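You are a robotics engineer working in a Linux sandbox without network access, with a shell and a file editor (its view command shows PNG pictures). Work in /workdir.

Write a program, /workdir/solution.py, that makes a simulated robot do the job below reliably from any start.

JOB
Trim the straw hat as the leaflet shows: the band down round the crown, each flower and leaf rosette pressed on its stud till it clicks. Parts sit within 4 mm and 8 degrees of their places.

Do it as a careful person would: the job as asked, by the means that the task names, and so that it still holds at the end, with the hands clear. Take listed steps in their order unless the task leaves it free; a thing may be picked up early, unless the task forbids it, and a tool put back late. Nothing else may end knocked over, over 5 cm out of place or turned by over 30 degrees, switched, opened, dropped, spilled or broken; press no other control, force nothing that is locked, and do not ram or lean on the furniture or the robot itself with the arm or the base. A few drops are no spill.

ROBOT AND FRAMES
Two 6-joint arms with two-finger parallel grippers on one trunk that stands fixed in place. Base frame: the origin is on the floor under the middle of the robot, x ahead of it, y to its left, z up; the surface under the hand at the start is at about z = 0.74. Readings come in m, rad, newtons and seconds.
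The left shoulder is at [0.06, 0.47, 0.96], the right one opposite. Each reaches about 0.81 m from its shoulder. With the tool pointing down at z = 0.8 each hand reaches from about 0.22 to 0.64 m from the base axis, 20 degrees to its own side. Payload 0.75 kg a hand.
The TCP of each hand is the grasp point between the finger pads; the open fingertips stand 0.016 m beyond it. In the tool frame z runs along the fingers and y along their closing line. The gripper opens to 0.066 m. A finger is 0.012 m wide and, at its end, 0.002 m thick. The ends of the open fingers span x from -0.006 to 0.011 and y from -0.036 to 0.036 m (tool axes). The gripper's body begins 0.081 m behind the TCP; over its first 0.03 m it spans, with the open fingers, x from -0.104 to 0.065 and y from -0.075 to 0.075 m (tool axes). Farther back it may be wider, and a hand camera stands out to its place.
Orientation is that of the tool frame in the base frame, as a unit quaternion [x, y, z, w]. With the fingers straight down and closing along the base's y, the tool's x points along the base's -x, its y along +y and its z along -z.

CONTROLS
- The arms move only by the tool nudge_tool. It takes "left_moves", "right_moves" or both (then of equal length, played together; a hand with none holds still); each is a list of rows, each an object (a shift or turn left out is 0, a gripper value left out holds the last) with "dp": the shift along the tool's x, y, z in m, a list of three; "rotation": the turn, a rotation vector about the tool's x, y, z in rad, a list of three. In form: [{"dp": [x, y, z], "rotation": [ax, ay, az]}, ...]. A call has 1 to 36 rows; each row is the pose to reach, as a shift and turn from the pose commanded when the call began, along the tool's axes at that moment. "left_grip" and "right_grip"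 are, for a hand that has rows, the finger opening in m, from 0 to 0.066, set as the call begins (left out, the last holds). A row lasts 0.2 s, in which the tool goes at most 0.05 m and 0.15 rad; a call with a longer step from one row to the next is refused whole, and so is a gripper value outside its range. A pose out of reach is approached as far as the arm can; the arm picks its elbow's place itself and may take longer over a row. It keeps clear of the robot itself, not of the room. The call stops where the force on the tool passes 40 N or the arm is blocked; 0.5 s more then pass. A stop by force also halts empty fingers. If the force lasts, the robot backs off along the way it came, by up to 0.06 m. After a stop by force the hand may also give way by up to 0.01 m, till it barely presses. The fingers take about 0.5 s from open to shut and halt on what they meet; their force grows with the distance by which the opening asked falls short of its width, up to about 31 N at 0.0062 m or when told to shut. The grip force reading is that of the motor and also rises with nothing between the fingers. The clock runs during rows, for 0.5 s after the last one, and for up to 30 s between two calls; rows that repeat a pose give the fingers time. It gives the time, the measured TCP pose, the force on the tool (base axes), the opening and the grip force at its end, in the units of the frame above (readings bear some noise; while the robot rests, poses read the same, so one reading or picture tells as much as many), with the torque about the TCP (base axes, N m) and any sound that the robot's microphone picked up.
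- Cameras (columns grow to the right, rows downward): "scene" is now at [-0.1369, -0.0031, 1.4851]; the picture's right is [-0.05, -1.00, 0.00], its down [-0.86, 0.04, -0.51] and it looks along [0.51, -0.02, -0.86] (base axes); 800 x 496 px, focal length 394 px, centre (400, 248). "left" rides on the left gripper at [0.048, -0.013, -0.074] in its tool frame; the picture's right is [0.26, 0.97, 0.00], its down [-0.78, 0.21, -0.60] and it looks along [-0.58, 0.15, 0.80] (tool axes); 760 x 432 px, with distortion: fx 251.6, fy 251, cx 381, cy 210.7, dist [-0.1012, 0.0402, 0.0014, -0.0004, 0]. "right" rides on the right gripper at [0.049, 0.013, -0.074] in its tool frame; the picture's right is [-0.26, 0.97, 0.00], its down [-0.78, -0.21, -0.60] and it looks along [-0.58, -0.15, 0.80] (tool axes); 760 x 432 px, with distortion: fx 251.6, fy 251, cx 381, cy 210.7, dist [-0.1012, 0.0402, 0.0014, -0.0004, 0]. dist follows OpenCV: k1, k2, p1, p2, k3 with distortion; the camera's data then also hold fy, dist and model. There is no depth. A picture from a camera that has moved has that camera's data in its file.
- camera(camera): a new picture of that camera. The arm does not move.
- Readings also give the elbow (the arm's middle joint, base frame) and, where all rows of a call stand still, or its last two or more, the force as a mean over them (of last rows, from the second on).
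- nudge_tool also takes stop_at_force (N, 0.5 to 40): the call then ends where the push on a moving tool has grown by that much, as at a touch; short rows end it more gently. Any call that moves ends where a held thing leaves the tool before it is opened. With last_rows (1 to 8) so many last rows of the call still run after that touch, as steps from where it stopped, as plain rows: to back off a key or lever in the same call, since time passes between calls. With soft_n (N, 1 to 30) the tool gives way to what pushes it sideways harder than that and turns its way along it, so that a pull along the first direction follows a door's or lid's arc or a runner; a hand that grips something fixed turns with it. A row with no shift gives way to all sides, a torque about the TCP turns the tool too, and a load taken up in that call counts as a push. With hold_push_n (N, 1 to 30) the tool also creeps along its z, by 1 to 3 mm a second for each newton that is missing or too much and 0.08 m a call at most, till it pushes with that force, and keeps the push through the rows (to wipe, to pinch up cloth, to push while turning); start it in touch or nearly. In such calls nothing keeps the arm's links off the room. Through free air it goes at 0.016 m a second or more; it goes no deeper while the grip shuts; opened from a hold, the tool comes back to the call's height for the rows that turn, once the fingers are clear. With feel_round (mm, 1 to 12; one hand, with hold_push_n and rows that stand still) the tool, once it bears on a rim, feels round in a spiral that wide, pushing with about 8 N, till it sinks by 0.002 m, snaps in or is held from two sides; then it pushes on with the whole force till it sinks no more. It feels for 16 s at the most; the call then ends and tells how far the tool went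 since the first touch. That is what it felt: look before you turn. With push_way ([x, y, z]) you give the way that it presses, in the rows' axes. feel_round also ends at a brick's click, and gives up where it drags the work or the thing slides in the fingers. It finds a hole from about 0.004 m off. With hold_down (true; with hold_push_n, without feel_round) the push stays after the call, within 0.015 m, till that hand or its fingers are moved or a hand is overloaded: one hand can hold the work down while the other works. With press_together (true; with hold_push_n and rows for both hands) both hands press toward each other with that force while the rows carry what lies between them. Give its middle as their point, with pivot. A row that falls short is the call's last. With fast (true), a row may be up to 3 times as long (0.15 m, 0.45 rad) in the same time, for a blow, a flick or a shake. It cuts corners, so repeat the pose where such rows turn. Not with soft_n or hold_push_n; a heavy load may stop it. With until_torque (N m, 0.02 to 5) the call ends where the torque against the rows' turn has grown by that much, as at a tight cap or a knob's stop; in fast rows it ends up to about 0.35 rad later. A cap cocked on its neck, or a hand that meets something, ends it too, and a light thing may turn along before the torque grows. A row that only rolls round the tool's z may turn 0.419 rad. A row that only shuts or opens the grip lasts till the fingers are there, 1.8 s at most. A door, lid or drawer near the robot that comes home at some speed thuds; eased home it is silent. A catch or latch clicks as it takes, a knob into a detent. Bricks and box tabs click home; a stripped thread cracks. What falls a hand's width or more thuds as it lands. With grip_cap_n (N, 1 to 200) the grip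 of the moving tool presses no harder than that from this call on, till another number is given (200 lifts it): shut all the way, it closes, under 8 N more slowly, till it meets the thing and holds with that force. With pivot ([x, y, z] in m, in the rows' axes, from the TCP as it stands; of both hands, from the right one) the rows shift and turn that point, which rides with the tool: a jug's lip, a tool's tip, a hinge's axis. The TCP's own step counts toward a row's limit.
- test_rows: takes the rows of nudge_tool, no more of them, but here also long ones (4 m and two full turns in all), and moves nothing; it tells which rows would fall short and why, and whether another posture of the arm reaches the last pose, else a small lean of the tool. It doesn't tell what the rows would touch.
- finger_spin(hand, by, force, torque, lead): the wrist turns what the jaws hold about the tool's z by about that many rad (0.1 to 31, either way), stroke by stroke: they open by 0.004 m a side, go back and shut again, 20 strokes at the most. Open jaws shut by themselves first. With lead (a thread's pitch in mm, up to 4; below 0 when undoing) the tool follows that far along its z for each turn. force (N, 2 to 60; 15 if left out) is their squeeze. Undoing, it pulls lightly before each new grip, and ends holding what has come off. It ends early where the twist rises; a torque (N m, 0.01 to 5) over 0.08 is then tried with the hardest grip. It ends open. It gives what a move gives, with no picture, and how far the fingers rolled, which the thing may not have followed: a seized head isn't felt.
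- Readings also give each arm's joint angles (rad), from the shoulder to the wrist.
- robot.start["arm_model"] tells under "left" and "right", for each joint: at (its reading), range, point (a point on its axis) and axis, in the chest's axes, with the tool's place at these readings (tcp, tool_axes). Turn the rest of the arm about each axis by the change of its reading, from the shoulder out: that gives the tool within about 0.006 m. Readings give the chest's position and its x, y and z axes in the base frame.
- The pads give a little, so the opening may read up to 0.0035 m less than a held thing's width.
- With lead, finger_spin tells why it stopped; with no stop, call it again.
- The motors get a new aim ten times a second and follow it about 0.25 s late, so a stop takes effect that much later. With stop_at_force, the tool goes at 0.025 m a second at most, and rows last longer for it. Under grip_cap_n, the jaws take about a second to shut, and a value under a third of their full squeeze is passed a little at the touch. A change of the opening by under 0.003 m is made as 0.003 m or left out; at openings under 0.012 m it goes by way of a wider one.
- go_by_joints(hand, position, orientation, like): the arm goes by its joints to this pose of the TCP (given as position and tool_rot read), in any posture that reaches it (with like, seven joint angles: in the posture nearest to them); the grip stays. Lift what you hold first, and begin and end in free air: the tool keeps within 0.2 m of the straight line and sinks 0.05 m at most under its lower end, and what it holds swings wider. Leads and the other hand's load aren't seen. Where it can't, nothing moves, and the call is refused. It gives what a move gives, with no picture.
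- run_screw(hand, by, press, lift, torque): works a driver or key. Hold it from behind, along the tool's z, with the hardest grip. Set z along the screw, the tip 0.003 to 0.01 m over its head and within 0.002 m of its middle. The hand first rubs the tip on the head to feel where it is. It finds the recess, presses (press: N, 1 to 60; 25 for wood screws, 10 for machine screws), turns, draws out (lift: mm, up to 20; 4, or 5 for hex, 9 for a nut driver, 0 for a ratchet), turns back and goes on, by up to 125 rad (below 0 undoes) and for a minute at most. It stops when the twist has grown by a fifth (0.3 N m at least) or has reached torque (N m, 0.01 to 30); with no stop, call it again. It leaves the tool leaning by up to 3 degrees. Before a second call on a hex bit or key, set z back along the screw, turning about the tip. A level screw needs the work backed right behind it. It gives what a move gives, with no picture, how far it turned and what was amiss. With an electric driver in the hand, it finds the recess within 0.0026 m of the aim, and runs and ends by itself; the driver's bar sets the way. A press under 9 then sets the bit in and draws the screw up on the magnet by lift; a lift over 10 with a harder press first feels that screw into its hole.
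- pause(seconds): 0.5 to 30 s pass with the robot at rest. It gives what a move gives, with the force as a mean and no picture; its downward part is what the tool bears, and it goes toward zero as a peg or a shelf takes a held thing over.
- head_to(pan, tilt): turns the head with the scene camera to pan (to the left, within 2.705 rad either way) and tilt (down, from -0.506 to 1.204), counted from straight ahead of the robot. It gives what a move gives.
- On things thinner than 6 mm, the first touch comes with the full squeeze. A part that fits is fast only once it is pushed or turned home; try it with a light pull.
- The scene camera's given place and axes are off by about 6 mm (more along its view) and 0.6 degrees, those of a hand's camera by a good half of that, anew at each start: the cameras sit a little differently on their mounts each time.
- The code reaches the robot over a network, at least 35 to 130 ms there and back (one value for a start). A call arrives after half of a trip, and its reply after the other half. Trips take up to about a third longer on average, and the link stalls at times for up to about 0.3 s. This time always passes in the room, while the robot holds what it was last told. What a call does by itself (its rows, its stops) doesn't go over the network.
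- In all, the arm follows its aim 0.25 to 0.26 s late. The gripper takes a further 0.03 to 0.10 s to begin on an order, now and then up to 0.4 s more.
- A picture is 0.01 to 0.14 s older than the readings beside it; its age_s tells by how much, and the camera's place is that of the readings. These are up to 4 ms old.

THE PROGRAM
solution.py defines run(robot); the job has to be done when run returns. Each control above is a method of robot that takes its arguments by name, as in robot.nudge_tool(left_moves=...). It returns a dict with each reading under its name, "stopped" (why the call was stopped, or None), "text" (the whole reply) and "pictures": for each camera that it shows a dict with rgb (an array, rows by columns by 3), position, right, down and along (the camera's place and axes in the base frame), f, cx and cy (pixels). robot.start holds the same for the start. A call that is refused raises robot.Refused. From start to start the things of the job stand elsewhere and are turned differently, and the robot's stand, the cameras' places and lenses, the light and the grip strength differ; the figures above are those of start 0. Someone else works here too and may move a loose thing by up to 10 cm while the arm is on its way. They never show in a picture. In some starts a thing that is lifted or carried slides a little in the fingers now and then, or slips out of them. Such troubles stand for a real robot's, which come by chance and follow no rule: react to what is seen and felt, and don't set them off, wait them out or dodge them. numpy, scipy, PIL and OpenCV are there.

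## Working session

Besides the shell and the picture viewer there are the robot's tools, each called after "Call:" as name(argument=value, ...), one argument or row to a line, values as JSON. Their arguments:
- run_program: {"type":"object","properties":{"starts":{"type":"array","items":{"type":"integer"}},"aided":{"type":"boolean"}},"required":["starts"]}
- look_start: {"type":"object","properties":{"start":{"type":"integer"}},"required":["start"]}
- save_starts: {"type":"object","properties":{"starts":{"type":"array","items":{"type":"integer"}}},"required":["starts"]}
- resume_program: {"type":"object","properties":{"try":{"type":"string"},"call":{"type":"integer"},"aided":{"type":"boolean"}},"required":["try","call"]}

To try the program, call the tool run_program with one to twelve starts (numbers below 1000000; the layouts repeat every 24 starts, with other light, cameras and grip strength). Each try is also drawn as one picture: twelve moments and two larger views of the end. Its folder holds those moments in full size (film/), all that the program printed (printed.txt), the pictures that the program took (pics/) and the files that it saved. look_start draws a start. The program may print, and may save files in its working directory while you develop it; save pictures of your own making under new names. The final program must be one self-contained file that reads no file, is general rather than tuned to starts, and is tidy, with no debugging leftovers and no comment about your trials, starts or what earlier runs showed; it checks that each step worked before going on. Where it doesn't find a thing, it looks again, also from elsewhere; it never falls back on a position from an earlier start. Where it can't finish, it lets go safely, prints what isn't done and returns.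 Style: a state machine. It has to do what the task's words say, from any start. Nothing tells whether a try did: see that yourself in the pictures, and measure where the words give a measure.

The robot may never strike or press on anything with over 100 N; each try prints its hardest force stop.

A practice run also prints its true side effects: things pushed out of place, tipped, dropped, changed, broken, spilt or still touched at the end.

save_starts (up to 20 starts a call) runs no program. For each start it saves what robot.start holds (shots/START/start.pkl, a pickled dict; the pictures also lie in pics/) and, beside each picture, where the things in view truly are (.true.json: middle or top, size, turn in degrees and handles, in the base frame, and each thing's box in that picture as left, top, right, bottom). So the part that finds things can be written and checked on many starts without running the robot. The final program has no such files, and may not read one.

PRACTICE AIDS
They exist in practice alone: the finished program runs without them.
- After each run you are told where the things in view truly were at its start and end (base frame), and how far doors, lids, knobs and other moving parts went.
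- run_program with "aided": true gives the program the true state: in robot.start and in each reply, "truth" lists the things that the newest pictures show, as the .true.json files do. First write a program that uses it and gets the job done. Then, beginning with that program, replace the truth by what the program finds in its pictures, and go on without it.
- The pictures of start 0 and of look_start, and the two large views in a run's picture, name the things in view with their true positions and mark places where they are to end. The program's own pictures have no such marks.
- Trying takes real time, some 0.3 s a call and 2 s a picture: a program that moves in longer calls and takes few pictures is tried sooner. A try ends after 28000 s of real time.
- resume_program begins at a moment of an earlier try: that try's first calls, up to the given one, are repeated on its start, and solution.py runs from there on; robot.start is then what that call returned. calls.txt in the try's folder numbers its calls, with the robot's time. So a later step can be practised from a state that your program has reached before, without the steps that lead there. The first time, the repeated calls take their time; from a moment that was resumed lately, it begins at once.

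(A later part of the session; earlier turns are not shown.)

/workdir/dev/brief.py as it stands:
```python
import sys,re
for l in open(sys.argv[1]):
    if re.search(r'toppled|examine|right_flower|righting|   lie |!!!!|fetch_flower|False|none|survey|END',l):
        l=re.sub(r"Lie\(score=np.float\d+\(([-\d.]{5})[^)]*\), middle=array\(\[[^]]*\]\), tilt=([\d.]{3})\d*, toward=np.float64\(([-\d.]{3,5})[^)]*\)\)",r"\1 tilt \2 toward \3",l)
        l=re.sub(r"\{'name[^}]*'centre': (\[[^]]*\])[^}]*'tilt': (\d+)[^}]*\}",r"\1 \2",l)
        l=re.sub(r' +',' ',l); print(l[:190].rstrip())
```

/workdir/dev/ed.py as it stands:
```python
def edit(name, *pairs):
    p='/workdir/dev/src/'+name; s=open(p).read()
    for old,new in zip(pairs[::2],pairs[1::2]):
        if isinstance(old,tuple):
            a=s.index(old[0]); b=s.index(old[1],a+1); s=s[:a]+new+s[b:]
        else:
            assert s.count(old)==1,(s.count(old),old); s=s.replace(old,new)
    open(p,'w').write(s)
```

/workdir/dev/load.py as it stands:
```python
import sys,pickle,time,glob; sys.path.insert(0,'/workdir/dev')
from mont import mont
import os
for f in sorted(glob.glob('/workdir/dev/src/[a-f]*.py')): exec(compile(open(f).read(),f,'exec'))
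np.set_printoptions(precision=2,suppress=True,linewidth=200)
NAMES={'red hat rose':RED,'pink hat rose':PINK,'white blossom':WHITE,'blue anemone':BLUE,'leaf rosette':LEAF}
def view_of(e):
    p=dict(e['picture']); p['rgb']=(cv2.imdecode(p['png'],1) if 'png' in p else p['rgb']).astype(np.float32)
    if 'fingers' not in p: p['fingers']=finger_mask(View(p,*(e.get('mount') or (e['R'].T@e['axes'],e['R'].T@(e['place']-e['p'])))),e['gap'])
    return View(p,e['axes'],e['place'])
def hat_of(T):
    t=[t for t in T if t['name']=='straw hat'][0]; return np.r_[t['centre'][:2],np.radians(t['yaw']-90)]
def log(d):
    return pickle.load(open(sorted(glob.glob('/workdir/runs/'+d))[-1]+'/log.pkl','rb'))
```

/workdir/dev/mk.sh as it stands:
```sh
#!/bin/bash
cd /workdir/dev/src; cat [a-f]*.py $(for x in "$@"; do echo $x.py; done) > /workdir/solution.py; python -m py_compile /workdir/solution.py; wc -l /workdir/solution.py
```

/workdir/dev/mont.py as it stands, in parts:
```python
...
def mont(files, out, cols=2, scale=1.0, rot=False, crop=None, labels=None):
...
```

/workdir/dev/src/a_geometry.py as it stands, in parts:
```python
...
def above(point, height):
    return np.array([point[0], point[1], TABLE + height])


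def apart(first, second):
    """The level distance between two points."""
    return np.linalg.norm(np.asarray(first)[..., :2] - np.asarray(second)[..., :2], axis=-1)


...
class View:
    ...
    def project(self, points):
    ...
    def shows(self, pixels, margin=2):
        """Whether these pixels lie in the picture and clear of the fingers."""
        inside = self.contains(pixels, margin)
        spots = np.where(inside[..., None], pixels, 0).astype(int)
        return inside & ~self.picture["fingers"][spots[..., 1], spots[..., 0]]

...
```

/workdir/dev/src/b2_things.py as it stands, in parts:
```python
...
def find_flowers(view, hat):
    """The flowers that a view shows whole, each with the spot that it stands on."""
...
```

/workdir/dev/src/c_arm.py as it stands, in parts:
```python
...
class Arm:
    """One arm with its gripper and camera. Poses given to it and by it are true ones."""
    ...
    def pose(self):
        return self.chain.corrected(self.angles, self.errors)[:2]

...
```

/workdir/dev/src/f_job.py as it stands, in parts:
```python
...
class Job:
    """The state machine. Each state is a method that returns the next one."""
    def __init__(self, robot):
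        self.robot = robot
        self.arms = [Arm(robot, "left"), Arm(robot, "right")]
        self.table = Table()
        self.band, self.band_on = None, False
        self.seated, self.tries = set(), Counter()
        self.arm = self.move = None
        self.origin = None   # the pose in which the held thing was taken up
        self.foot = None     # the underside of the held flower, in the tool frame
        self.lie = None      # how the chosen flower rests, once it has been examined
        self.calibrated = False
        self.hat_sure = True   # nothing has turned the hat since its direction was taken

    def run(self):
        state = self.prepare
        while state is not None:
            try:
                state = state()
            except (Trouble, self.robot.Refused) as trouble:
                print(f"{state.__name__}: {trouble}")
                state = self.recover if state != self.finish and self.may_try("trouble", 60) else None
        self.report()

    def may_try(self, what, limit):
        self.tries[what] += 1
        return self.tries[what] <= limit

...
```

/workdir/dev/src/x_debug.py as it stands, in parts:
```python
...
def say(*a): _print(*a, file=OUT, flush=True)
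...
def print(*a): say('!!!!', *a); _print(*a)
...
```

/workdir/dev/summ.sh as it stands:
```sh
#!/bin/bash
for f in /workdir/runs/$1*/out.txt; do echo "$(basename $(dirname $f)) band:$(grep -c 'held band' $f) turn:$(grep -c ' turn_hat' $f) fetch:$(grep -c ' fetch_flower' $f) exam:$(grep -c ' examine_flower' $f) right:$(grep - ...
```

Call:
run_program(
  starts=[210,110,113,234,230,236],
  aided=true,
)

```text
start 210: the program ran to its end; ended at 293 s after 182 calls; force stops 0; side effects: none; picture: runs/032_start210/film.png
truly, at the start (base frame, m): straw hat middle [0.507, -0.067, 0.778], turned -94.0 degrees; blue hat band middle [0.496, 0.321, 0.756], turned -176.0 degrees; leaf rosette middle [0.36, -0.372, 0.752], turned 149.0 degrees; blue anemone middle [0.45, -0.313, 0.751], turned 125.0 degrees; pink hat rose middle [0.557, 0.177, 0.756], turned -150.0 degrees; white blossom middle [0.631, -0.49, 0.751], turned -53.0 degrees; red hat rose middle [0.678, -0.309, 0.758], turned 13.0 degrees; white blossom middle [0.605, -0.275, 0.751], turned -68.0 degrees; pink hat rose middle [0.432, -0.431, 0.756], turned -66.0 degrees; blue anemone middle [0.677, 0.22, 0.751], turned -98.0 degrees; leaf rosette middle [0.564, -0.363, 0.752], turned 67.0 degrees
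truly, at the end (base frame, m): straw hat middle [0.509, -0.067, 0.778], turned -94.0 degrees; blue hat band middle [0.51, -0.066, 0.76], turned -169.0 degrees; leaf rosette middle [0.36, -0.372, 0.752], turned 149.0 degrees; blue anemone middle [0.45, -0.313, 0.751], turned 125.0 degrees; pink hat rose middle [0.557, 0.177, 0.756], turned -150.0 degrees; white blossom middle [0.631, -0.49, 0.751], turned -53.0 degrees; red hat rose middle [0.678, -0.309, 0.758], turned 13.0 degrees; white blossom middle [0.605, -0.275, 0.751], turned -68.0 degrees; pink hat rose middle [0.432, -0.431, 0.756], turned -66.0 degrees; blue anemone middle [0.677, 0.22, 0.751], turned -98.0 degrees; leaf rosette middle [0.564, -0.363, 0.752], turned 67.0 degrees; leaflet middle [0.844, 0.002, 0.873], turned -90.0 degrees; large orange ribbon reel middle [0.878, -0.458, 0.753], turned -70.0 degrees

start 110: the program ran to its end; ended at 370 s after 241 calls; force stops 0; side effects: none; picture: runs/032_start110/film.png
truly, at the start (base frame, m): straw hat middle [0.413, -0.038, 0.778], turned -90.0 degrees; blue hat band middle [0.313, 0.267, 0.756], turned -89.0 degrees; leaf rosette middle [0.285, -0.235, 0.752], turned -118.0 degrees; blue anemone middle [0.605, -0.216, 0.751], turned -82.0 degrees; pink hat rose middle [0.487, 0.167, 0.756], turned 126.0 degrees; white blossom middle [0.31, -0.368, 0.751], turned -131.0 degrees; red hat rose middle [0.448, -0.289, 0.758], turned 7.0 degrees; white blossom middle [0.647, -0.326, 0.751], turned 150.0 degrees; pink hat rose middle [0.572, -0.529, 0.756], turned 126.0 degrees; blue anemone middle [0.54, 0.243, 0.751], turned 49.0 degrees; leaf rosette middle [0.377, -0.459, 0.752], turned -58.0 degrees
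truly, at the end (base frame, m): straw hat middle [0.418, -0.037, 0.778], turned -91.0 degrees; blue hat band middle [0.419, -0.037, 0.76], turned 143.0 degrees; leaf rosette middle [0.285, -0.235, 0.752], turned -118.0 degrees; blue anemone middle [0.605, -0.216, 0.751], turned -82.0 degrees; pink hat rose middle [0.487, 0.167, 0.756], turned 126.0 degrees; white blossom middle [0.31, -0.368, 0.751], turned -131.0 degrees; red hat rose middle [0.448, -0.289, 0.758], turned 7.0 degrees; pink hat rose middle [0.572, -0.529, 0.756], turned 126.0 degrees; blue anemone middle [0.54, 0.243, 0.751], turned 49.0 degrees; leaf rosette middle [0.377, -0.459, 0.752], turned -58.0 degrees; leaflet middle [0.759, 0.049, 0.873], turned -91.0 degrees; large orange ribbon reel middle [0.778, -0.458, 0.753], turned -70.0 degrees; drilled block middle [0.508, 0.855, 0.761], turned -90.0 degrees

start 113: the program ran to its end; ended at 385 s after 255 calls; force stops 0; side effects: none; picture: runs/032_start113/film.png
truly, at the start (base frame, m): straw hat middle [0.485, -0.041, 0.778], turned -91.0 degrees; blue hat band middle [0.469, 0.354, 0.756], turned -86.0 degrees; leaf rosette middle [0.307, -0.27, 0.752], turned -110.0 degrees; blue anemone middle [0.355, -0.449, 0.751], turned 153.0 degrees; pink hat rose middle [0.612, 0.283, 0.756], turned -2.0 degrees; white blossom middle [0.59, -0.282, 0.751], turned 97.0 degrees; red hat rose middle [0.345, -0.342, 0.758], turned 5.0 degrees; white blossom middle [0.492, -0.318, 0.751], turned -174.0 degrees; pink hat rose middle [0.411, -0.272, 0.756], turned 123.0 degrees; blue anemone middle [0.575, 0.17, 0.751], turned -106.0 degrees; leaf rosette middle [0.453, -0.476, 0.752], turned -65.0 degrees; drilled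 block middle [0.558, 0.855, 0.761], turned -90.0 degrees
truly, at the end (base frame, m): straw hat middle [0.421, -0.04, 0.778], turned -92.0 degrees; blue hat band middle [0.421, -0.04, 0.76], turned -123.0 degrees; leaf rosette middle [0.307, -0.27, 0.752], turned -110.0 degrees; blue anemone middle [0.355, -0.449, 0.751], turned 153.0 degrees; pink hat rose middle [0.612, 0.283, 0.756], turned -2.0 degrees; white blossom middle [0.59, -0.282, 0.751], turned 97.0 degrees; red hat rose middle [0.345, -0.342, 0.758], turned 5.0 degrees; white blossom middle [0.492, -0.318, 0.751], turned -174.0 degrees; pink hat rose middle [0.411, -0.272, 0.756], turned 123.0 degrees; blue anemone middle [0.575, 0.17, 0.751], turned -106.0 degrees; leaf rosette middle [0.453, -0.476, 0.752], turned -65.0 degrees; leaflet middle [0.82, 0.05, 0.873], turned -87.0 degrees
calibrate_arms: the hat has moved between its pictures

start 234: the program ran to its end; ended at 288 s after 178 calls; force stops 0; side effects: none; picture: runs/032_start234/film.png
truly, at the start (base frame, m): straw hat middle [0.507, -0.067, 0.778], turned -94.0 degrees; blue hat band middle [0.496, 0.321, 0.756], turned -176.0 degrees; leaf rosette middle [0.36, -0.372, 0.752], turned 149.0 degrees; blue anemone middle [0.45, -0.313, 0.751], turned 125.0 degrees; pink hat rose middle [0.557, 0.177, 0.756], turned -150.0 degrees; white blossom middle [0.631, -0.49, 0.751], turned -53.0 degrees; red hat rose middle [0.678, -0.309, 0.758], turned 13.0 degrees; white blossom middle [0.605, -0.275, 0.751], turned -68.0 degrees; pink hat rose middle [0.432, -0.431, 0.756], turned -66.0 degrees; blue anemone middle [0.677, 0.22, 0.751], turned -98.0 degrees; leaf rosette middle [0.564, -0.363, 0.752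], turned 67.0 degrees
truly, at the end (base frame, m): straw hat middle [0.507, -0.067, 0.778], turned -94.0 degrees; blue hat band middle [0.507, -0.067, 0.76], turned -172.0 degrees; leaf rosette middle [0.36, -0.372, 0.752], turned 149.0 degrees; blue anemone middle [0.45, -0.313, 0.751], turned 125.0 degrees; pink hat rose middle [0.557, 0.177, 0.756], turned -150.0 degrees; white blossom middle [0.631, -0.49, 0.751], turned -53.0 degrees; red hat rose middle [0.678, -0.309, 0.758], turned 13.0 degrees; white blossom middle [0.605, -0.275, 0.751], turned -68.0 degrees; pink hat rose middle [0.432, -0.431, 0.756], turned -66.0 degrees; blue anemone middle [0.677, 0.22, 0.751], turned -98.0 degrees; leaf rosette middle [0.564, -0.363, 0.752], turned 67.0 degrees; leaflet middle [0.844, 0.002, 0.873], turned -90.0 degrees; large orange ribbon reel middle [0.878, -0.458, 0.753], turned -70.0 degrees

start 230: the program ran to its end; ended at 282 s after 176 calls; force stops 0; side effects: none; picture: runs/032_start230/film.png
truly, at the start (base frame, m): straw hat middle [0.413, -0.038, 0.778], turned -90.0 degrees; blue hat band middle [0.313, 0.267, 0.756], turned -89.0 degrees; leaf rosette middle [0.285, -0.235, 0.752], turned -118.0 degrees; blue anemone middle [0.605, -0.216, 0.751], turned -82.0 degrees; pink hat rose middle [0.487, 0.168, 0.756], turned 126.0 degrees; white blossom middle [0.31, -0.367, 0.751], turned -131.0 degrees; red hat rose middle [0.448, -0.288, 0.758], turned 7.0 degrees; white blossom middle [0.647, -0.326, 0.751], turned 150.0 degrees; pink hat rose middle [0.572, -0.529, 0.756], turned 126.0 degrees; blue anemone middle [0.54, 0.243, 0.751], turned 49.0 degrees; leaf rosette middle [0.377, -0.459, 0.752], turned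 -58.0 degrees
truly, at the end (base frame, m): straw hat middle [0.412, -0.037, 0.778], turned -90.0 degrees; blue hat band middle [0.411, -0.036, 0.76], turned 146.0 degrees; leaf rosette middle [0.285, -0.235, 0.752], turned -118.0 degrees; blue anemone middle [0.605, -0.216, 0.751], turned -82.0 degrees; pink hat rose middle [0.487, 0.168, 0.756], turned 126.0 degrees; white blossom middle [0.31, -0.367, 0.751], turned -131.0 degrees; red hat rose middle [0.448, -0.288, 0.758], turned 7.0 degrees; pink hat rose middle [0.572, -0.529, 0.756], turned 126.0 degrees; blue anemone middle [0.54, 0.243, 0.751], turned 49.0 degrees; leaf rosette middle [0.377, -0.459, 0.752], turned -58.0 degrees; leaflet middle [0.759, 0.049, 0.873], turned -91.0 degrees; large orange ribbon reel middle [0.778, -0.458, 0.753], turned -70.0 degrees; drilled block middle [0.508, 0.855, 0.761], turned -90.0 degrees

start 236: the program ran to its end; ended at 318 s after 204 calls; force stops 0; side effects: none; picture: runs/032_start236/film.png
truly, at the start (base frame, m): straw hat middle [0.353, 0.009, 0.778], turned -91.0 degrees; blue hat band middle [0.29, 0.297, 0.756], turned 82.0 degrees; leaf rosette middle [0.283, -0.331, 0.752], turned -63.0 degrees; blue anemone middle [0.309, -0.468, 0.751], turned -26.0 degrees; pink hat rose middle [0.475, 0.389, 0.756], turned 14.0 degrees; white blossom middle [0.46, -0.398, 0.751], turned 121.0 degrees; red hat rose middle [0.374, -0.359, 0.758], turned -20.0 degrees; white blossom middle [0.293, -0.216, 0.751], turned 99.0 degrees; pink hat rose middle [0.577, -0.271, 0.756], turned -178.0 degrees; blue anemone middle [0.57, 0.317, 0.751], turned 164.0 degrees; leaf rosette middle [0.369, -0.186, 0.752], turned 166.0 degrees
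truly, at the end (base frame, m): straw hat middle [0.349, 0.011, 0.778], turned -91.0 degrees; blue hat band middle [0.349, 0.012, 0.76], turned 95.0 degrees; leaf rosette middle [0.283, -0.331, 0.752], turned -63.0 degrees; blue anemone middle [0.309, -0.468, 0.751], turned -26.0 degrees; pink hat rose middle [0.475, 0.389, 0.756], turned 14.0 degrees; white blossom middle [0.46, -0.398, 0.751], turned 121.0 degrees; red hat rose middle [0.374, -0.359, 0.758], turned -20.0 degrees; white blossom middle [0.293, -0.216, 0.751], turned 99.0 degrees; blue anemone middle [0.57, 0.317, 0.751], turned 164.0 degrees; leaf rosette middle [0.369, -0.186, 0.752], turned 166.0 degrees; leaflet middle [0.668, 0.032, 0.873], turned -84.0 degrees; drilled block middle [0.458, 0.855, 0.761], turned -90.0 degrees; black stock box middle [0.728, 0.402, 0.769], turned -93.0 degrees
```

```bash
cd /workdir/runs; rm -rf */pics; for s in 210 110 113 234 230 236; do echo $s; sed -n '/lower_band/,/check_band/p' 032_start$s/out.txt | tail -n +4 | sed 's/  */ /g; s/held band//' | cut -c1-110; done
```

```text
210
  29 [509.6 -71.7 824.5 -0.3 0.5] hat [508.4 -70. ] ([0.508, -0.067, 0.825], 0)
 touch [-0.6 0.5 69.8] push -0.3 F [-4.2 4. 0.2] dt 16 [ 47. 59. 42. 26. 69. -66.]
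  31 [509. -69.9 809.6 0.7 0.2] hat [508.5 -69.1] ([0.507, -0.065, 0.81], 1)
t=254 call=160 pic=32 check_band
110
  29 [410.1 -37.4 824.8 -0.3 0.5] hat [408.7 -35.7] ([0.415, -0.039, 0.826], 1)
 touch [-0.6 0.7 66. ] push 1.6 F [-0.3 1.8 3.5] dt 24 [ 55. 44. 65. 3. 71. -91.]
  31 [408.7 -39.7 812.6 -4.8 2.1] hat [410.2 -37.3] ([0.416, -0.037, 0.812], 4)
  33 [413.1 -33.6 837.5 3.8 1.7] hat [410.8 -37.3] ([0.417, -0.036, 0.838], 4)
  35 [412.6 -38.6 845. -0.2 -0.2] hat [410.5 -37.3] ([0.417, -0.04, 0.845], 0)
  37 [410.8 -38.3 823.6 0.1 0.6] hat [410.3 -37.2] ([0.416, -0.04, 0.825], 1)
 touch [ 0.6 0.2 74.2] push 5.6 F [ 0.4 -0.5 9.9] dt 28 [ 57. 45. 63. -3. 73. -89.]
  39 [413.3 -37.9 816.4 -0.5 0.6] hat [411.4 -36.6] ([0.418, -0.039, 0.817], 1)
  41 [412.7 -38.3 823.6 1.3 0.3] hat [412.2 -36.8] ([0.418, -0.039, 0.825], 2)
 touch [ 0.2 0.6 68.1] push -1.1 F [-1.4 1.6 1.1] dt 21 [ 58. 45. 63. -6. 73. -88.]
  43 [413.8 -36.4 808.4 2.2 -0.3] hat [413.4 -35.3] ([0.419, -0.037, 0.809], 3)
t=333 call=221 pic=44 check_band
113
  41 [424.9 -41. 841.5 -0.3 -0. ] hat [426.6 -41.6] ([0.422, -0.042, 0.842], 1)
  43 [423.9 -39.7 824.7 0.3 0.7] hat [425.4 -41. ] ([0.421, -0.04, 0.826], 1)
 touch [-0.2 0. 69.7] push -0.3 F [0.1 1.6 0.4] dt 18 [ 55. 47. 60. 2. 76. -90.]
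  45 [422.9 -39.4 808.9 1. 0.7] hat [423.6 -39. ] ([0.421, -0.04, 0.81], 2)
t=348 call=235 pic=46 check_band
234
  29 [509.5 -70.5 825.3 -0.3 0.3] hat [508. -69.3] ([0.508, -0.066, 0.826], 0)
 touch [ 0.6 0.3 68.3] push -3.0 F [-3.2 3.4 -0.1] dt 20 [ 46. 59. 40. 28. 71. -65.]
  31 [509. -70.9 809.2 -0.3 1.4] hat [508.1 -69.4] ([0.508, -0.067, 0.81], 1)
t=250 call=157 pic=32 check_band
230
  29 [406.6 -35.2 824.8 -0.4 0.4] hat [407.5 -34.6] ([0.412, -0.038, 0.826], 0)
 touch [-0.4 1. 68.8] push -0.2 F [ 1.2 -2.5 0.8] dt 22 [ 56. 44. 66. 2. 71. -90.]
  31 [404.7 -33.9 809.9 0.4 0.9] hat [406.3 -33.3] ([0.411, -0.036, 0.811], 1)
t=245 call=156 pic=32 check_band
236
  29 [355. 7.1 825.4 -0.2 0.4] hat [356.8 8.4] ([0.351, 0.009, 0.827], 1)
 touch [-0.6 1.2 68.1] push -0.7 F [-2. 2.3 0.3] dt 23 [ 56. 29. 92. 3. 60. -90.]
  31 [355.4 7.5 815.5 -2.8 -1.5] hat [357.1 8.5] ([0.351, 0.009, 0.817], 3)
  33 [354.5 10.2 837.2 5. 2.6] hat [354.2 10.4] ([0.35, 0.011, 0.838], 6)
  35 [353.2 9.3 844.7 -0.5 -0.1] hat [354. 10.4] ([0.348, 0.01, 0.846], 0)
  37 [351.2 8.2 825.6 -0.3 0.3] hat [354.1 10.4] ([0.347, 0.01, 0.827], 0)
 touch [ 0.3 1.3 68.7] push -1.0 F [-0.2 1.1 1.1] dt 19 [ 56. 28. 94. 2. 58. -89.]
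  39 [352.8 10.5 809. 1. -0.4] hat [353.3 11. ] ([0.349, 0.012, 0.81], 1)
t=281 call=184 pic=40 check_band
```

```bash
cd /workdir/dev; cat > src/x11.py <<'E'


import random, sys
RNG = random.Random(); DROPS = Counter()
_send = Arm.send
def send(self, commands, grip=None, **o):
    J = JOB[0]; who = sys._getframe(1).f_code.co_name
    if not DROPS['seed']: RNG.seed(repr(self.robot.start['right_force'])); DROPS['seed'] = 1
    if self is J.arm and J.origin is not None and self.gap < 0.05 and len(commands) > 3 and grip is None:
        band = J.tag == 'lower_band' and DROPS['band'] < 1 and who == 'swing'
        flower = J.tag in ('seat_flower', 'set_down') and DROPS['flower'] < 4 and DROPS['at', len(J.seated)] < 1 and RNG.random() < {'swing': 0.35, 'follow': 0.06}.get(who, 0)
        if band or flower:
            DROPS['band' if band else 'flower'] += 1; DROPS['at', len(J.seated)] += flower
            _send(self, commands[:max(1, int(len(commands) * RNG.uniform(0.35, 1.0)))])
            say('   DROP', J.tag, who, (self.pose()[0] - above(J.table.hat, 0)) * 1000)
            _send(self, [self.command] * 5, 0.066); _send(self, [self.command] * 5, 0.0)
            self.command, self.adrift = self.angles, True
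            return False
    return _send(self, commands, grip, **o)
Arm.send = send
E
./mk.sh x_debug x11
```

```text
2186 /workdir/solution.py
```

Call:
run_program(
  starts=[240,241,243,244,247,250],
  aided=true,
)

```text
start 240: the program ran to its end; ended at 2827 s after 1568 calls; force stops 0; side effects: none; picture: runs/033_start240/film.png
truly, at the start (base frame, m): straw hat middle [0.491, 0.004, 0.778], turned -92.0 degrees; blue hat band middle [0.394, 0.277, 0.756], turned -86.0 degrees; leaf rosette middle [0.39, -0.197, 0.752], turned 66.0 degrees; blue anemone middle [0.277, -0.413, 0.751], turned -39.0 degrees; pink hat rose middle [0.646, 0.352, 0.756], turned 0.0 degrees; white blossom middle [0.522, -0.412, 0.751], turned 106.0 degrees; red hat rose middle [0.489, -0.313, 0.758], turned -61.0 degrees; white blossom middle [0.295, -0.125, 0.751], turned 92.0 degrees; pink hat rose middle [0.443, -0.417, 0.756], turned 85.0 degrees; blue anemone middle [0.553, 0.244, 0.751], turned -76.0 degrees; leaf rosette middle [0.49, -0.231, 0.752], turned -108.0 degrees
truly, at the end (base frame, m): straw hat middle [0.475, -0.013, 0.778], turned -94.0 degrees; blue hat band middle [0.475, -0.012, 0.76], turned -112.0 degrees; leaf rosette middle [0.542, 0.089, 0.757], turned 95.0 degrees; blue anemone middle [0.467, -0.133, 0.756], turned -48.0 degrees; pink hat rose middle [0.423, 0.095, 0.761], turned -72.0 degrees; white blossom middle [0.368, -0.065, 0.756], turned -175.0 degrees; red hat rose middle [0.356, -0.005, 0.763], turned 52.0 degrees; white blossom middle [0.376, 0.054, 0.756], turned 143.0 degrees; pink hat rose middle [0.408, -0.112, 0.761], turned -129.0 degrees; blue anemone middle [0.484, 0.107, 0.756], turned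 -178.0 degrees; leaf rosette middle [0.53, -0.12, 0.757], turned 28.0 degrees; drilled block middle [0.508, 0.855, 0.761], turned -90.0 degrees
lower_band: the left arm was stopped on its way
put_back: the band is not in the fingers
lower_band: the hat has moved
seat_flower: the red rose slipped out
seat_flower: the left arm was stopped on its way
put_back: the white blossom slipped out
seat_flower: the right arm was stopped on its way
put_back: the white blossom slipped out
seat_flower: the left arm was stopped on its way
put_back: the blue anemone slipped out
The hat is trimmed.

start 241: the program ran to its end; ended at 3648 s after 2149 calls; force stops 0; side effects: none; picture: runs/033_start241/film.png
truly, at the start (base frame, m): straw hat middle [0.501, -0.05, 0.778], turned -94.0 degrees; blue hat band middle [0.452, 0.25, 0.756], turned -91.0 degrees; leaf rosette middle [0.415, -0.323, 0.752], turned -99.0 degrees; blue anemone middle [0.526, -0.339, 0.751], turned 89.0 degrees; pink hat rose middle [0.584, 0.222, 0.756], turned -161.0 degrees; white blossom middle [0.444, -0.413, 0.751], turned -158.0 degrees; red hat rose middle [0.512, -0.261, 0.758], turned 55.0 degrees; white blossom middle [0.618, -0.256, 0.751], turned 135.0 degrees; pink hat rose middle [0.569, -0.431, 0.756], turned -165.0 degrees; leaf rosette middle [0.374, -0.41, 0.752], turned 92.0 degrees
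truly, at the end (base frame, m): straw hat middle [0.448, -0.016, 0.778], turned -96.0 degrees; blue hat band middle [0.448, -0.016, 0.76], turned -69.0 degrees; leaf rosette middle [0.498, -0.124, 0.757], turned 63.0 degrees; blue anemone middle [0.436, -0.136, 0.756], turned -152.0 degrees; pink hat rose middle [0.399, 0.093, 0.761], turned 161.0 degrees; white blossom middle [0.349, -0.038, 0.765], turned -156.0 degrees; red hat rose middle [0.329, -0.004, 0.763], turned 73.0 degrees; white blossom middle [0.339, -0.065, 0.756], turned -157.0 degrees; pink hat rose middle [0.378, -0.114, 0.761], turned -26.0 degrees; blue anemone middle [0.46, 0.103, 0.756], turned -59.0 degrees; leaf rosette middle [0.518, 0.079, 0.757], turned -110.0 degrees
lower_band: the left arm was stopped on its way
put_back: the band is not in the fingers
seat_flower: the right arm was stopped on its way
put_back: the red rose slipped out
seat_flower: the right arm was stopped on its way
put_back: the white blossom slipped out
seat_flower: the right arm was stopped on its way
put_back: the white blossom slipped out
seat_flower: the blue anemone slipped out
Not done: the white blossom on stud -1

start 243: the program ran to its end; ended at 2599 s after 1464 calls; force stops 0; side effects: none; picture: runs/033_start243/film.png
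truly, at the start (base frame, m): straw hat middle [0.492, -0.029, 0.778], turned -92.0 degrees; blue hat band middle [0.379, 0.278, 0.756], turned 96.0 degrees; leaf rosette middle [0.312, -0.265, 0.752], turned -136.0 degrees; blue anemone middle [0.519, -0.349, 0.751], turned 101.0 degrees; pink hat rose middle [0.554, 0.22, 0.756], turned -72.0 degrees; white blossom middle [0.385, -0.493, 0.751], turned 2.0 degrees; red hat rose middle [0.306, -0.349, 0.758], turned -110.0 degrees; white blossom middle [0.497, -0.47, 0.751], turned 25.0 degrees; pink hat rose middle [0.578, -0.253, 0.756], turned 84.0 degrees; blue anemone middle [0.594, 0.383, 0.751], turned -136.0 degrees; leaf rosette middle [0.429, -0.23, 0.752], turned -117.0 degrees
truly, at the end (base frame, m): straw hat middle [0.469, -0.012, 0.778], turned -100.0 degrees; blue hat band middle [0.469, -0.011, 0.76], turned 65.0 degrees; leaf rosette middle [0.547, 0.078, 0.757], turned -81.0 degrees; blue anemone middle [0.447, -0.13, 0.756], turned -126.0 degrees; pink hat rose middle [0.429, 0.101, 0.761], turned -2.0 degrees; white blossom middle [0.356, -0.052, 0.756], turned 136.0 degrees; red hat rose middle [0.351, 0.01, 0.763], turned -65.0 degrees; white blossom middle [0.377, 0.066, 0.756], turned 19.0 degrees; pink hat rose middle [0.391, -0.103, 0.761], turned 123.0 degrees; blue anemone middle [0.49, 0.106, 0.756], turned 174.0 degrees; leaf rosette middle [0.511, -0.124, 0.757], turned 17.0 degrees
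lower_band: the left arm was stopped on its way
put_back: the band is not in the fingers
seat_flower: the white blossom slipped out
seat_flower: the left arm was stopped on its way
put_back: the white blossom slipped out
seat_flower: the left arm was stopped on its way
put_back: the pink rose slipped out
seat_flower: the right arm was stopped on its way
put_back: the pink rose slipped out
The hat is trimmed.

start 244: the program ran to its end; ended at 2766 s after 1568 calls; force stops 0; side effects: none; picture: runs/033_start244/film.png
truly, at the start (base frame, m): straw hat middle [0.5, -0.019, 0.778], turned -91.0 degrees; blue hat band middle [0.466, 0.271, 0.756], turned 86.0 degrees; leaf rosette middle [0.383, -0.443, 0.752], turned -60.0 degrees; blue anemone middle [0.642, -0.36, 0.751], turned -151.0 degrees; pink hat rose middle [0.66, 0.224, 0.756], turned -13.0 degrees; white blossom middle [0.543, -0.296, 0.751], turned 56.0 degrees; red hat rose middle [0.513, -0.397, 0.758], turned -81.0 degrees; white blossom middle [0.389, -0.279, 0.751], turned -94.0 degrees; pink hat rose middle [0.547, -0.216, 0.756], turned -98.0 degrees; blue anemone middle [0.676, 0.34, 0.751], turned 139.0 degrees; leaf rosette middle [0.472, -0.249, 0.752], turned 156.0 degrees
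truly, at the end (base frame, m): straw hat middle [0.494, -0.021, 0.778], turned -91.0 degrees; blue hat band middle [0.494, -0.021, 0.76], turned 67.0 degrees; leaf rosette middle [0.557, 0.083, 0.757], turned 24.0 degrees; blue anemone middle [0.492, -0.141, 0.756], turned -33.0 degrees; pink hat rose middle [0.435, 0.084, 0.761], turned -69.0 degrees; white blossom middle [0.391, 0.041, 0.756], turned 2.0 degrees; red hat rose middle [0.374, -0.019, 0.763], turned 163.0 degrees; white blossom middle [0.389, -0.079, 0.756], turned 3.0 degrees; pink hat rose middle [0.432, -0.124, 0.761], turned 4.0 degrees; blue anemone middle [0.495, 0.099, 0.756], turned 137.0 degrees; leaf rosette middle [0.552, -0.124, 0.757], turned 106.0 degrees
lower_band: the left arm was stopped on its way
put_back: the band is not in the fingers
seat_flower: the right arm was stopped on its way
put_back: the red rose slipped out
seat_flower: the right arm was stopped on its way
put_back: the white blossom slipped out
seat_flower: the white blossom slipped out
seat_flower: the left arm was stopped on its way
put_back: the blue anemone slipped out
The hat is trimmed.

start 247: the program ran to its end; ended at 3120 s after 1935 calls; force stops 0; side effects: ht pink6 on the floor; picture: runs/033_start247/film.png
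truly, at the start (base frame, m): straw hat middle [0.472, -0.034, 0.778], turned -91.0 degrees; blue hat band middle [0.438, 0.252, 0.756], turned -95.0 degrees; leaf rosette middle [0.698, -0.332, 0.752], turned 103.0 degrees; blue anemone middle [0.379, -0.234, 0.751], turned 140.0 degrees; pink hat rose middle [0.61, 0.193, 0.756], turned 105.0 degrees; white blossom middle [0.457, -0.41, 0.751], turned -38.0 degrees; red hat rose middle [0.554, -0.41, 0.758], turned -160.0 degrees; white blossom middle [0.63, -0.242, 0.751], turned -43.0 degrees; pink hat rose middle [0.31, -0.384, 0.756], turned 109.0 degrees; blue anemone middle [0.59, 0.384, 0.751], turned -37.0 degrees; leaf rosette middle [0.48, -0.279, 0.752], turned -167.0 degrees
truly, at the end (base frame, m): straw hat middle [0.468, -0.035, 0.778], turned -92.0 degrees; blue hat band middle [0.469, -0.034, 0.76], turned -115.0 degrees; leaf rosette middle [0.523, -0.141, 0.757], turned -151.0 degrees; blue anemone middle [0.464, -0.155, 0.756], turned -163.0 degrees; pink hat rose middle [0.411, 0.071, 0.761], turned 115.0 degrees; white blossom middle [0.362, -0.092, 0.756], turned 105.0 degrees; red hat rose middle [0.348, -0.031, 0.763], turned -117.0 degrees; white blossom middle [0.366, 0.028, 0.756], turned -48.0 degrees; blue anemone middle [0.472, 0.085, 0.756], turned -78.0 degrees; leaf rosette middle [0.53, 0.066, 0.757], turned -129.0 degrees
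lower_band: the left arm was stopped on its way
put_back: the band is not in the fingers
seat_flower: the right arm was stopped on its way
put_back: the white blossom slipped out
seat_flower: the right arm was stopped on its way
put_back: the white blossom slipped out
seat_flower: the left arm was stopped on its way
put_back: the pink rose slipped out
seat_flower: the right arm was stopped on its way
put_back: the pink rose slipped out
Not done: the pink rose on stud 2

start 250: the program ran to its end; ended at 2213 s after 1234 calls; force stops 0; side effects: none; picture: runs/033_start250/film.png
truly, at the start (base frame, m): straw hat middle [0.425, -0.042, 0.778], turned -90.0 degrees; blue hat band middle [0.428, 0.359, 0.756], turned -175.0 degrees; leaf rosette middle [0.372, -0.39, 0.752], turned 137.0 degrees; blue anemone middle [0.386, -0.259, 0.751], turned -134.0 degrees; pink hat rose middle [0.569, 0.279, 0.756], turned 177.0 degrees; white blossom middle [0.584, -0.401, 0.751], turned -40.0 degrees; red hat rose middle [0.462, -0.32, 0.758], turned 104.0 degrees; white blossom middle [0.251, -0.269, 0.751], turned -12.0 degrees; pink hat rose middle [0.473, -0.251, 0.756], turned -71.0 degrees; blue anemone middle [0.369, 0.22, 0.751], turned -21.0 degrees; leaf rosette middle [0.564, -0.283, 0.752], turned -148.0 degrees
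truly, at the end (base frame, m): straw hat middle [0.418, -0.039, 0.778], turned -89.0 degrees; blue hat band middle [0.418, -0.037, 0.76], turned 154.0 degrees; leaf rosette middle [0.475, 0.066, 0.757], turned 175.0 degrees; blue anemone middle [0.42, -0.159, 0.756], turned -64.0 degrees; pink hat rose middle [0.356, 0.064, 0.761], turned -111.0 degrees; white blossom middle [0.313, 0.02, 0.756], turned -47.0 degrees; red hat rose middle [0.298, -0.04, 0.763], turned 26.0 degrees; white blossom middle [0.315, -0.1, 0.756], turned -125.0 degrees; pink hat rose middle [0.36, -0.143, 0.761], turned 52.0 degrees; blue anemone middle [0.416, 0.081, 0.756], turned -11.0 degrees; leaf rosette middle [0.482, -0.142, 0.757], turned -6.0 degrees; drilled block middle [0.508, 0.855, 0.761], turned -90.0 degrees
lower_band: the left arm was stopped on its way
put_back: the band is not in the fingers
seat_flower: the right arm was stopped on its way
put_back: the white blossom slipped out
seat_flower: the left arm was stopped on its way
put_back: the pink rose slipped out
seat_flower: the right arm was stopped on its way
put_back: the blue anemone slipped out
The hat is trimmed.
```

```bash
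cd /workdir/runs; rm -rf */pics; ls -d 03[3-9]*; /workdir/dev/summ.sh 033; echo; grep -h DROP 033_*/out.txt | wc -l; python ../dev/brief.py 033_start241/out.txt | sed -n 8,32p | cut -c1-150; echo ....; grep -A7 DROP 033_start247/out.txt | tail -8 | sed 's/  */ /g' | cut -c1-260
```

```text
033_start240
033_start241
033_start243
033_start244
033_start247
033_start250
033_start240 band:9 turn:0 fetch:21 exam:6 right:5 setdown:2 touch:17 top:0 push:0 survey:6 holdbad:2 trouble:11
033_start241 band:6 turn:1 fetch:23 exam:8 right:7 setdown:3 touch:19 top:0 push:0 survey:12 holdbad:2 trouble:10
033_start243 band:6 turn:2 fetch:20 exam:5 right:5 setdown:2 touch:17 top:0 push:0 survey:5 holdbad:0 trouble:10
033_start244 band:9 turn:1 fetch:21 exam:7 right:7 setdown:1 touch:20 top:0 push:0 survey:5 holdbad:1 trouble:10
033_start247 band:6 turn:0 fetch:20 exam:6 right:4 setdown:2 touch:15 top:0 push:0 survey:12 holdbad:2 trouble:11
033_start250 band:6 turn:0 fetch:18 exam:4 right:3 setdown:2 touch:20 top:0 push:0 survey:4 holdbad:2 trouble:9

29
t=706 call=436 pic=88 fetch_flower right red rose [ 354.7 -162.6 740. ] lean 0.42 stud 0 merit -0.2
t=722 call=441 pic=89 examine_flower
 lie 0.661 tilt 3.1 toward 0.161 [0.362, -0.168, 0.758] 180
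t=771 call=467 pic=94 right_flower
 righting right [ 377.2 -170.6 782.4] z [-67. 12.7 -73.2] x [-71.9 13.7 68.2] -0.0 right [ 454. -227.2 770. ] z [ 73. -28.4 -62.2] x [-57.9 22.6 -78.3
t=835 call=499 pic=94 fetch_flower right red rose [ 478.3 -241. 740. ] lean 0.42 stud 0 merit -0.1
t=842 call=503 pic=95 examine_flower
 lie 0.508 tilt 1.0 toward 6.085 [0.469, -0.232, 0.757] 58
t=890 call=529 pic=100 right_flower
 righting right [ 479.8 -234. 762.8] z [-51.3 10.3 -85.3] x [-83.6 16.7 52.3] 0.0 right [ 486.2 -234.4 766.2] z [ 47.1 -18.3 -86.3] x [-80.4 31.3 -50.
t=938 call=551 pic=100 fetch_flower right red rose [ 482.4 -239.8 740. ] lean 0.42 stud 0 merit -0.1
t=992 call=583 pic=104 fetch_flower right white blossom [ 621.7 -256.9 740. ] lean 0.32 stud 1 merit -0.5
!!!! seat_flower: the right arm was stopped on its way
!!!! put_back: the white blossom slipped out
t=1023 call=601 pic=107 survey
t=1126 call=672 pic=123 fetch_flower right white blossom [ 411.1 -191.4 740. ] lean 0.42 stud 1 merit -0.3
t=1155 call=684 pic=124 examine_flower
t=1203 call=710 pic=129 fetch_flower right white blossom [ 498.7 -264. 740. ] lean 0.42 stud 1 merit -0.2
t=1210 call=714 pic=130 examine_flower
 lie 0.382 tilt 1.0 toward 5.357 [0.494, -0.26, 0.753] 63
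t=1258 call=740 pic=135 right_flower
 righting right [ 506.4 -271.1 761.4] z [-31.4 41.8 -85.3] x [-51.2 68.1 52.3] 0.0 right [ 469.9 -241. 766.2] z [ 47.1 -18.3 -86.3] x [-80.4 31.3 -50.
t=1309 call=764 pic=135 fetch_flower right white blossom [ 482. -239.6 740. ] lean 0.42 stud 1 merit -0.2
t=1371 call=801 pic=139 fetch_flower right white blossom [ 448.3 -413.4 740. ] lean 0.42 stud -1 merit -0.4
!!!! seat_flower: the right arm was stopped on its way
....
 DROP seat_flower swing [-103.3 -184. 125.5]
 .. 969 nudge_tool None ['heard: thud'] [-0.9 -0.7 -0.4] [-1.7 -2. -0.1]
!!!! seat_flower: the right arm was stopped on its way
t=1629 call=970 pic=167 recover
t=1629 call=970 pic=167 put_back
!!!! put_back: the pink rose slipped out
t=1629 call=971 pic=168 recover
t=1631 call=973 pic=168 survey
```

```bash
cd /workdir/dev; rm -f /tmp/a.png; cat > m.py <<'E'
from load import *
L=log('033_start241'); ims=[];labs=[]
c=np.array([0.349,-0.038,0.765])
k=0
for i,e in enumerate(L):
    if i<143 or e['tag']!='survey': continue
    t=[t for t in e['truth'] if t['name']=='white blossom' and apart(t['centre'],c)<0.02]
    if t and np.linalg.norm(e['place']-c)<0.24:
        v=view_of(e); p=v.project(np.array(t[0]['centre']))
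        if v.shows(p) and k<8:
            k+=1; x,y=p.astype(int); ims.append(cv2.getRectSubPix(v.rgb,(200,160),(float(x),float(y)))); labs.append(f"{i} {t[0]['tilt']}")
            print(i,t[0]['centre'],[(f.kind.name,(f.spot*1000).round()) for f in find_flowers(v,e['hat']) if apart(f.spot,c)<0.05])
mont(ims,'/tmp/a.png',4,1.6,True,None,labs)
E
python m.py; grep -A5 "survey$" ../runs/033_start241/out.txt | grep "flowers" | tail -7 | sed 's/  */ /g' | cut -c1-230; grep -h "left the tool" ../runs/030_start205/out.txt | sed 's/  */ /g' | cut -c1-60
```

```text
154 [0.35, -0.038, 0.765] []
155 [0.35, -0.038, 0.765] [('red rose', array([336.,  -7., 744.]))]
159 [0.35, -0.038, 0.765] [('red rose', array([336.,  -6., 744.]))]
172 [0.35, -0.038, 0.765] [('white blossom', array([346., -62., 744.]))]
173 [0.35, -0.038, 0.765] [('red rose', array([336.,  -7., 744.]))]
178 [0.35, -0.038, 0.765] [('red rose', array([336.,  -6., 744.])), ('white blossom', array([345., -62., 744.]))]
192 [0.35, -0.038, 0.765] []
208 [0.35, -0.038, 0.765] [('white blossom', array([346., -62., 744.]))]
 flowers 6 pin[588 222 740] blu[696 341 740] lea[ 379 -412 740] lea[ 420 -322 740] pin[ 574 -432 740] blu[ 532 -340 740]
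 flowers 8 pin[589 222 740] lea[ 420 -322 740] lea[ 379 -413 740] pin[ 574 -432 740] blu[ 531 -340 740] blu[698 337 740] red[336 -6 744] whi[345 -62 744]
 flowers 8 blu[698 337 740] lea[ 379 -412 740] lea[ 420 -322 740] pin[ 575 -432 740] blu[ 531 -339 740] red[336 -5 744] whi[346 -62 744] pin[590 222 740]
 flowers 6 pin[589 222 740] lea[ 379 -412 740] lea[ 420 -322 740] pin[ 574 -432 740] blu[ 532 -340 740] blu[699 337 740]
 flowers 8 pin[589 222 740] lea[ 420 -322 740] lea[ 379 -413 740] pin[ 574 -432 740] blu[ 532 -340 740] whi[347 -62 744] blu[699 337 740] red[336 -5 744]
 flowers 8 lea[ 379 -412 740] lea[ 420 -322 740] pin[ 575 -432 740] blu[ 532 -339 740] whi[346 -62 744] blu[698 337 740] red[336 -5 744] pin[589 222 740]
 flowers 7 lea[ 379 -412 740] lea[ 420 -322 740] blu[ 532 -340 740] pin[ 384 -114 744] whi[345 -62 744] pin[404 90 744] blu[702 339 740]
 .. 318 nudge_tool stopped in row 11 (right hand): the held 
 .. 708 nudge_tool stopped in row 9 (right hand): the held t
```

View /tmp/a.png

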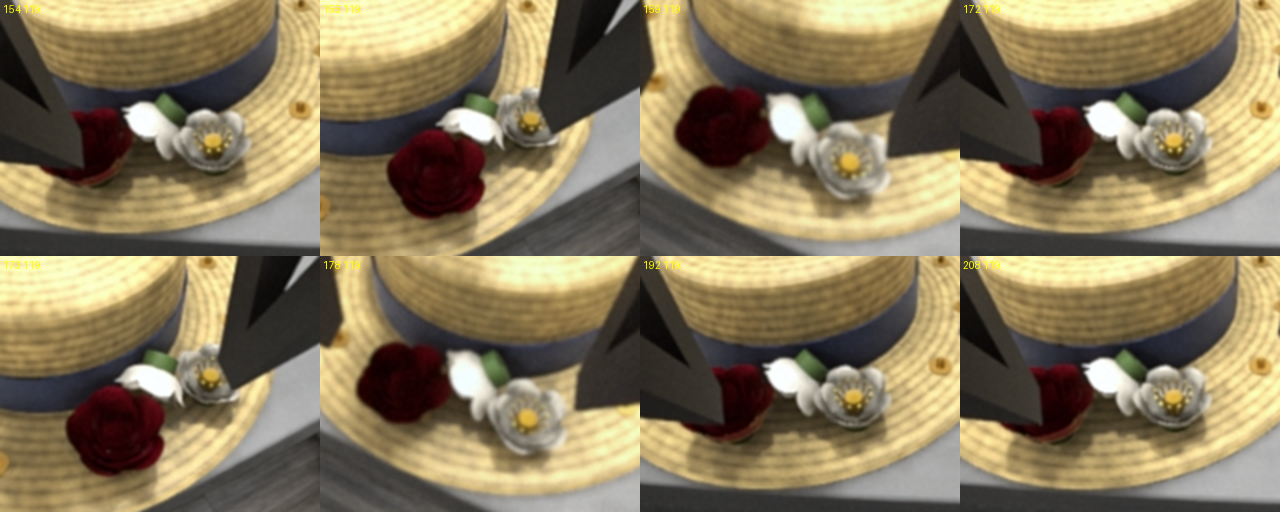

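```bash
cd /workdir/dev; python - <<'E'
from ed import edit
edit('f_job.py',
'except (Trouble, self.robot.Refused) as trouble:','except (Trouble, self.robot.Refused, ValueError, cv2.error) as trouble:',
'''        self.band, self.band_on = None, False
''','''        self.band, self.band_on, self.band_lean = None, False, 0.0
''')
E
cat > src/x12.py <<'E'


_ch = Job.choose
def choose(self):
    if self.band_on and self.may_try('forced push', 1): return self.push_band
    if len(self.seated) == 6: return self.finish
    return _ch(self)
Job.choose = choose
def soft(): return JOB[0].tag == 'seat_flower' and len(JOB[0].seated) in (0, 1, 3, 5)
_td2 = Arm.touch_down
Arm.touch_down = lambda self, point, target, depth: _td2(self, point, target, 0.003 if soft() else depth)
_pr2 = Arm.press
Arm.press = lambda self, point, force: None if soft() else _pr2(self, point, force)
E
./mk.sh x_debug x12
```

```text
2179 /workdir/solution.py
```

Call:
run_program(
  starts=[271,274],
  aided=true,
)

```text
start 271: the program ran to its end; ended at 904 s after 507 calls; force stops 0; side effects: none; picture: runs/034_start271/film.png
truly, at the start (base frame, m): straw hat middle [0.472, -0.034, 0.778], turned -91.0 degrees; blue hat band middle [0.438, 0.252, 0.756], turned -95.0 degrees; leaf rosette middle [0.698, -0.331, 0.752], turned 103.0 degrees; blue anemone middle [0.38, -0.234, 0.751], turned 140.0 degrees; pink hat rose middle [0.61, 0.193, 0.756], turned 105.0 degrees; white blossom middle [0.457, -0.41, 0.751], turned -38.0 degrees; red hat rose middle [0.555, -0.41, 0.758], turned -160.0 degrees; white blossom middle [0.63, -0.242, 0.751], turned -43.0 degrees; pink hat rose middle [0.31, -0.384, 0.756], turned 109.0 degrees; blue anemone middle [0.59,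 0.384, 0.751], turned -37.0 degrees; leaf rosette middle [0.48, -0.278, 0.752], turned -167.0 degrees
truly, at the end (base frame, m): straw hat middle [0.47, -0.031, 0.778], turned -91.0 degrees; blue hat band middle [0.471, -0.03, 0.76], turned -114.0 degrees; leaf rosette middle [0.698, -0.331, 0.752], turned 103.0 degrees; blue anemone middle [0.38, -0.234, 0.751], turned 140.0 degrees; pink hat rose middle [0.411, 0.074, 0.761], turned 42.0 degrees; white blossom middle [0.367, 0.03, 0.756], turned 2.0 degrees; red hat rose middle [0.35, -0.029, 0.763], turned -115.0 degrees; white blossom middle [0.365, -0.09, 0.756], turned -18.0 degrees; pink hat rose middle [0.408, -0.134, 0.761], turned -93.0 degrees; blue anemone middle [0.471, 0.089, 0.756], turned -86.0 degrees; leaf rosette middle [0.48, -0.278, 0.752], turned -167.0 degrees
Not done: the blue anemone on stud 3, the leaf rosette on stud -4, the leaf rosette on stud 4

start 274: the program ran to its end; ended at 942 s after 516 calls; force stops 0; side effects: none; picture: runs/034_start274/film.png
truly, at the start (base frame, m): straw hat middle [0.426, -0.042, 0.778], turned -90.0 degrees; blue hat band middle [0.428, 0.359, 0.756], turned -175.0 degrees; leaf rosette middle [0.372, -0.39, 0.752], turned 137.0 degrees; blue anemone middle [0.386, -0.259, 0.751], turned -134.0 degrees; pink hat rose middle [0.569, 0.279, 0.756], turned 177.0 degrees; white blossom middle [0.584, -0.401, 0.751], turned -40.0 degrees; red hat rose middle [0.462, -0.32, 0.758], turned 104.0 degrees; white blossom middle [0.251, -0.269, 0.751], turned -12.0 degrees; pink hat rose middle [0.473, -0.251, 0.756], turned -71.0 degrees; blue anemone middle [0.369, 0.22, 0.751], turned -21.0 degrees; leaf rosette middle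 [0.564, -0.283, 0.752], turned -148.0 degrees; leaflet middle [0.737, -0.145, 0.873], turned -91.0 degrees
truly, at the end (base frame, m): straw hat middle [0.423, -0.041, 0.778], turned -90.0 degrees; blue hat band middle [0.424, -0.04, 0.76], turned 153.0 degrees; leaf rosette middle [0.372, -0.39, 0.752], turned 137.0 degrees; blue anemone middle [0.422, -0.161, 0.756], turned -9.0 degrees; pink hat rose middle [0.364, 0.064, 0.761], turned 147.0 degrees; white blossom middle [0.319, 0.02, 0.756], turned -48.0 degrees; red hat rose middle [0.303, -0.04, 0.763], turned 24.0 degrees; white blossom middle [0.319, -0.1, 0.756], turned -109.0 degrees; pink hat rose middle [0.362, -0.144, 0.761], turned 49.0 degrees; blue anemone middle [0.369, 0.22, 0.751], turned -21.0 degrees; leaf rosette middle [0.564, -0.283, 0.752], turned -148.0 degrees; drilled block middle [0.508, 0.855, 0.761], turned -90.0 degrees
Not done: the blue anemone on stud -3, the leaf rosette on stud -4, the leaf rosette on stud 4
```

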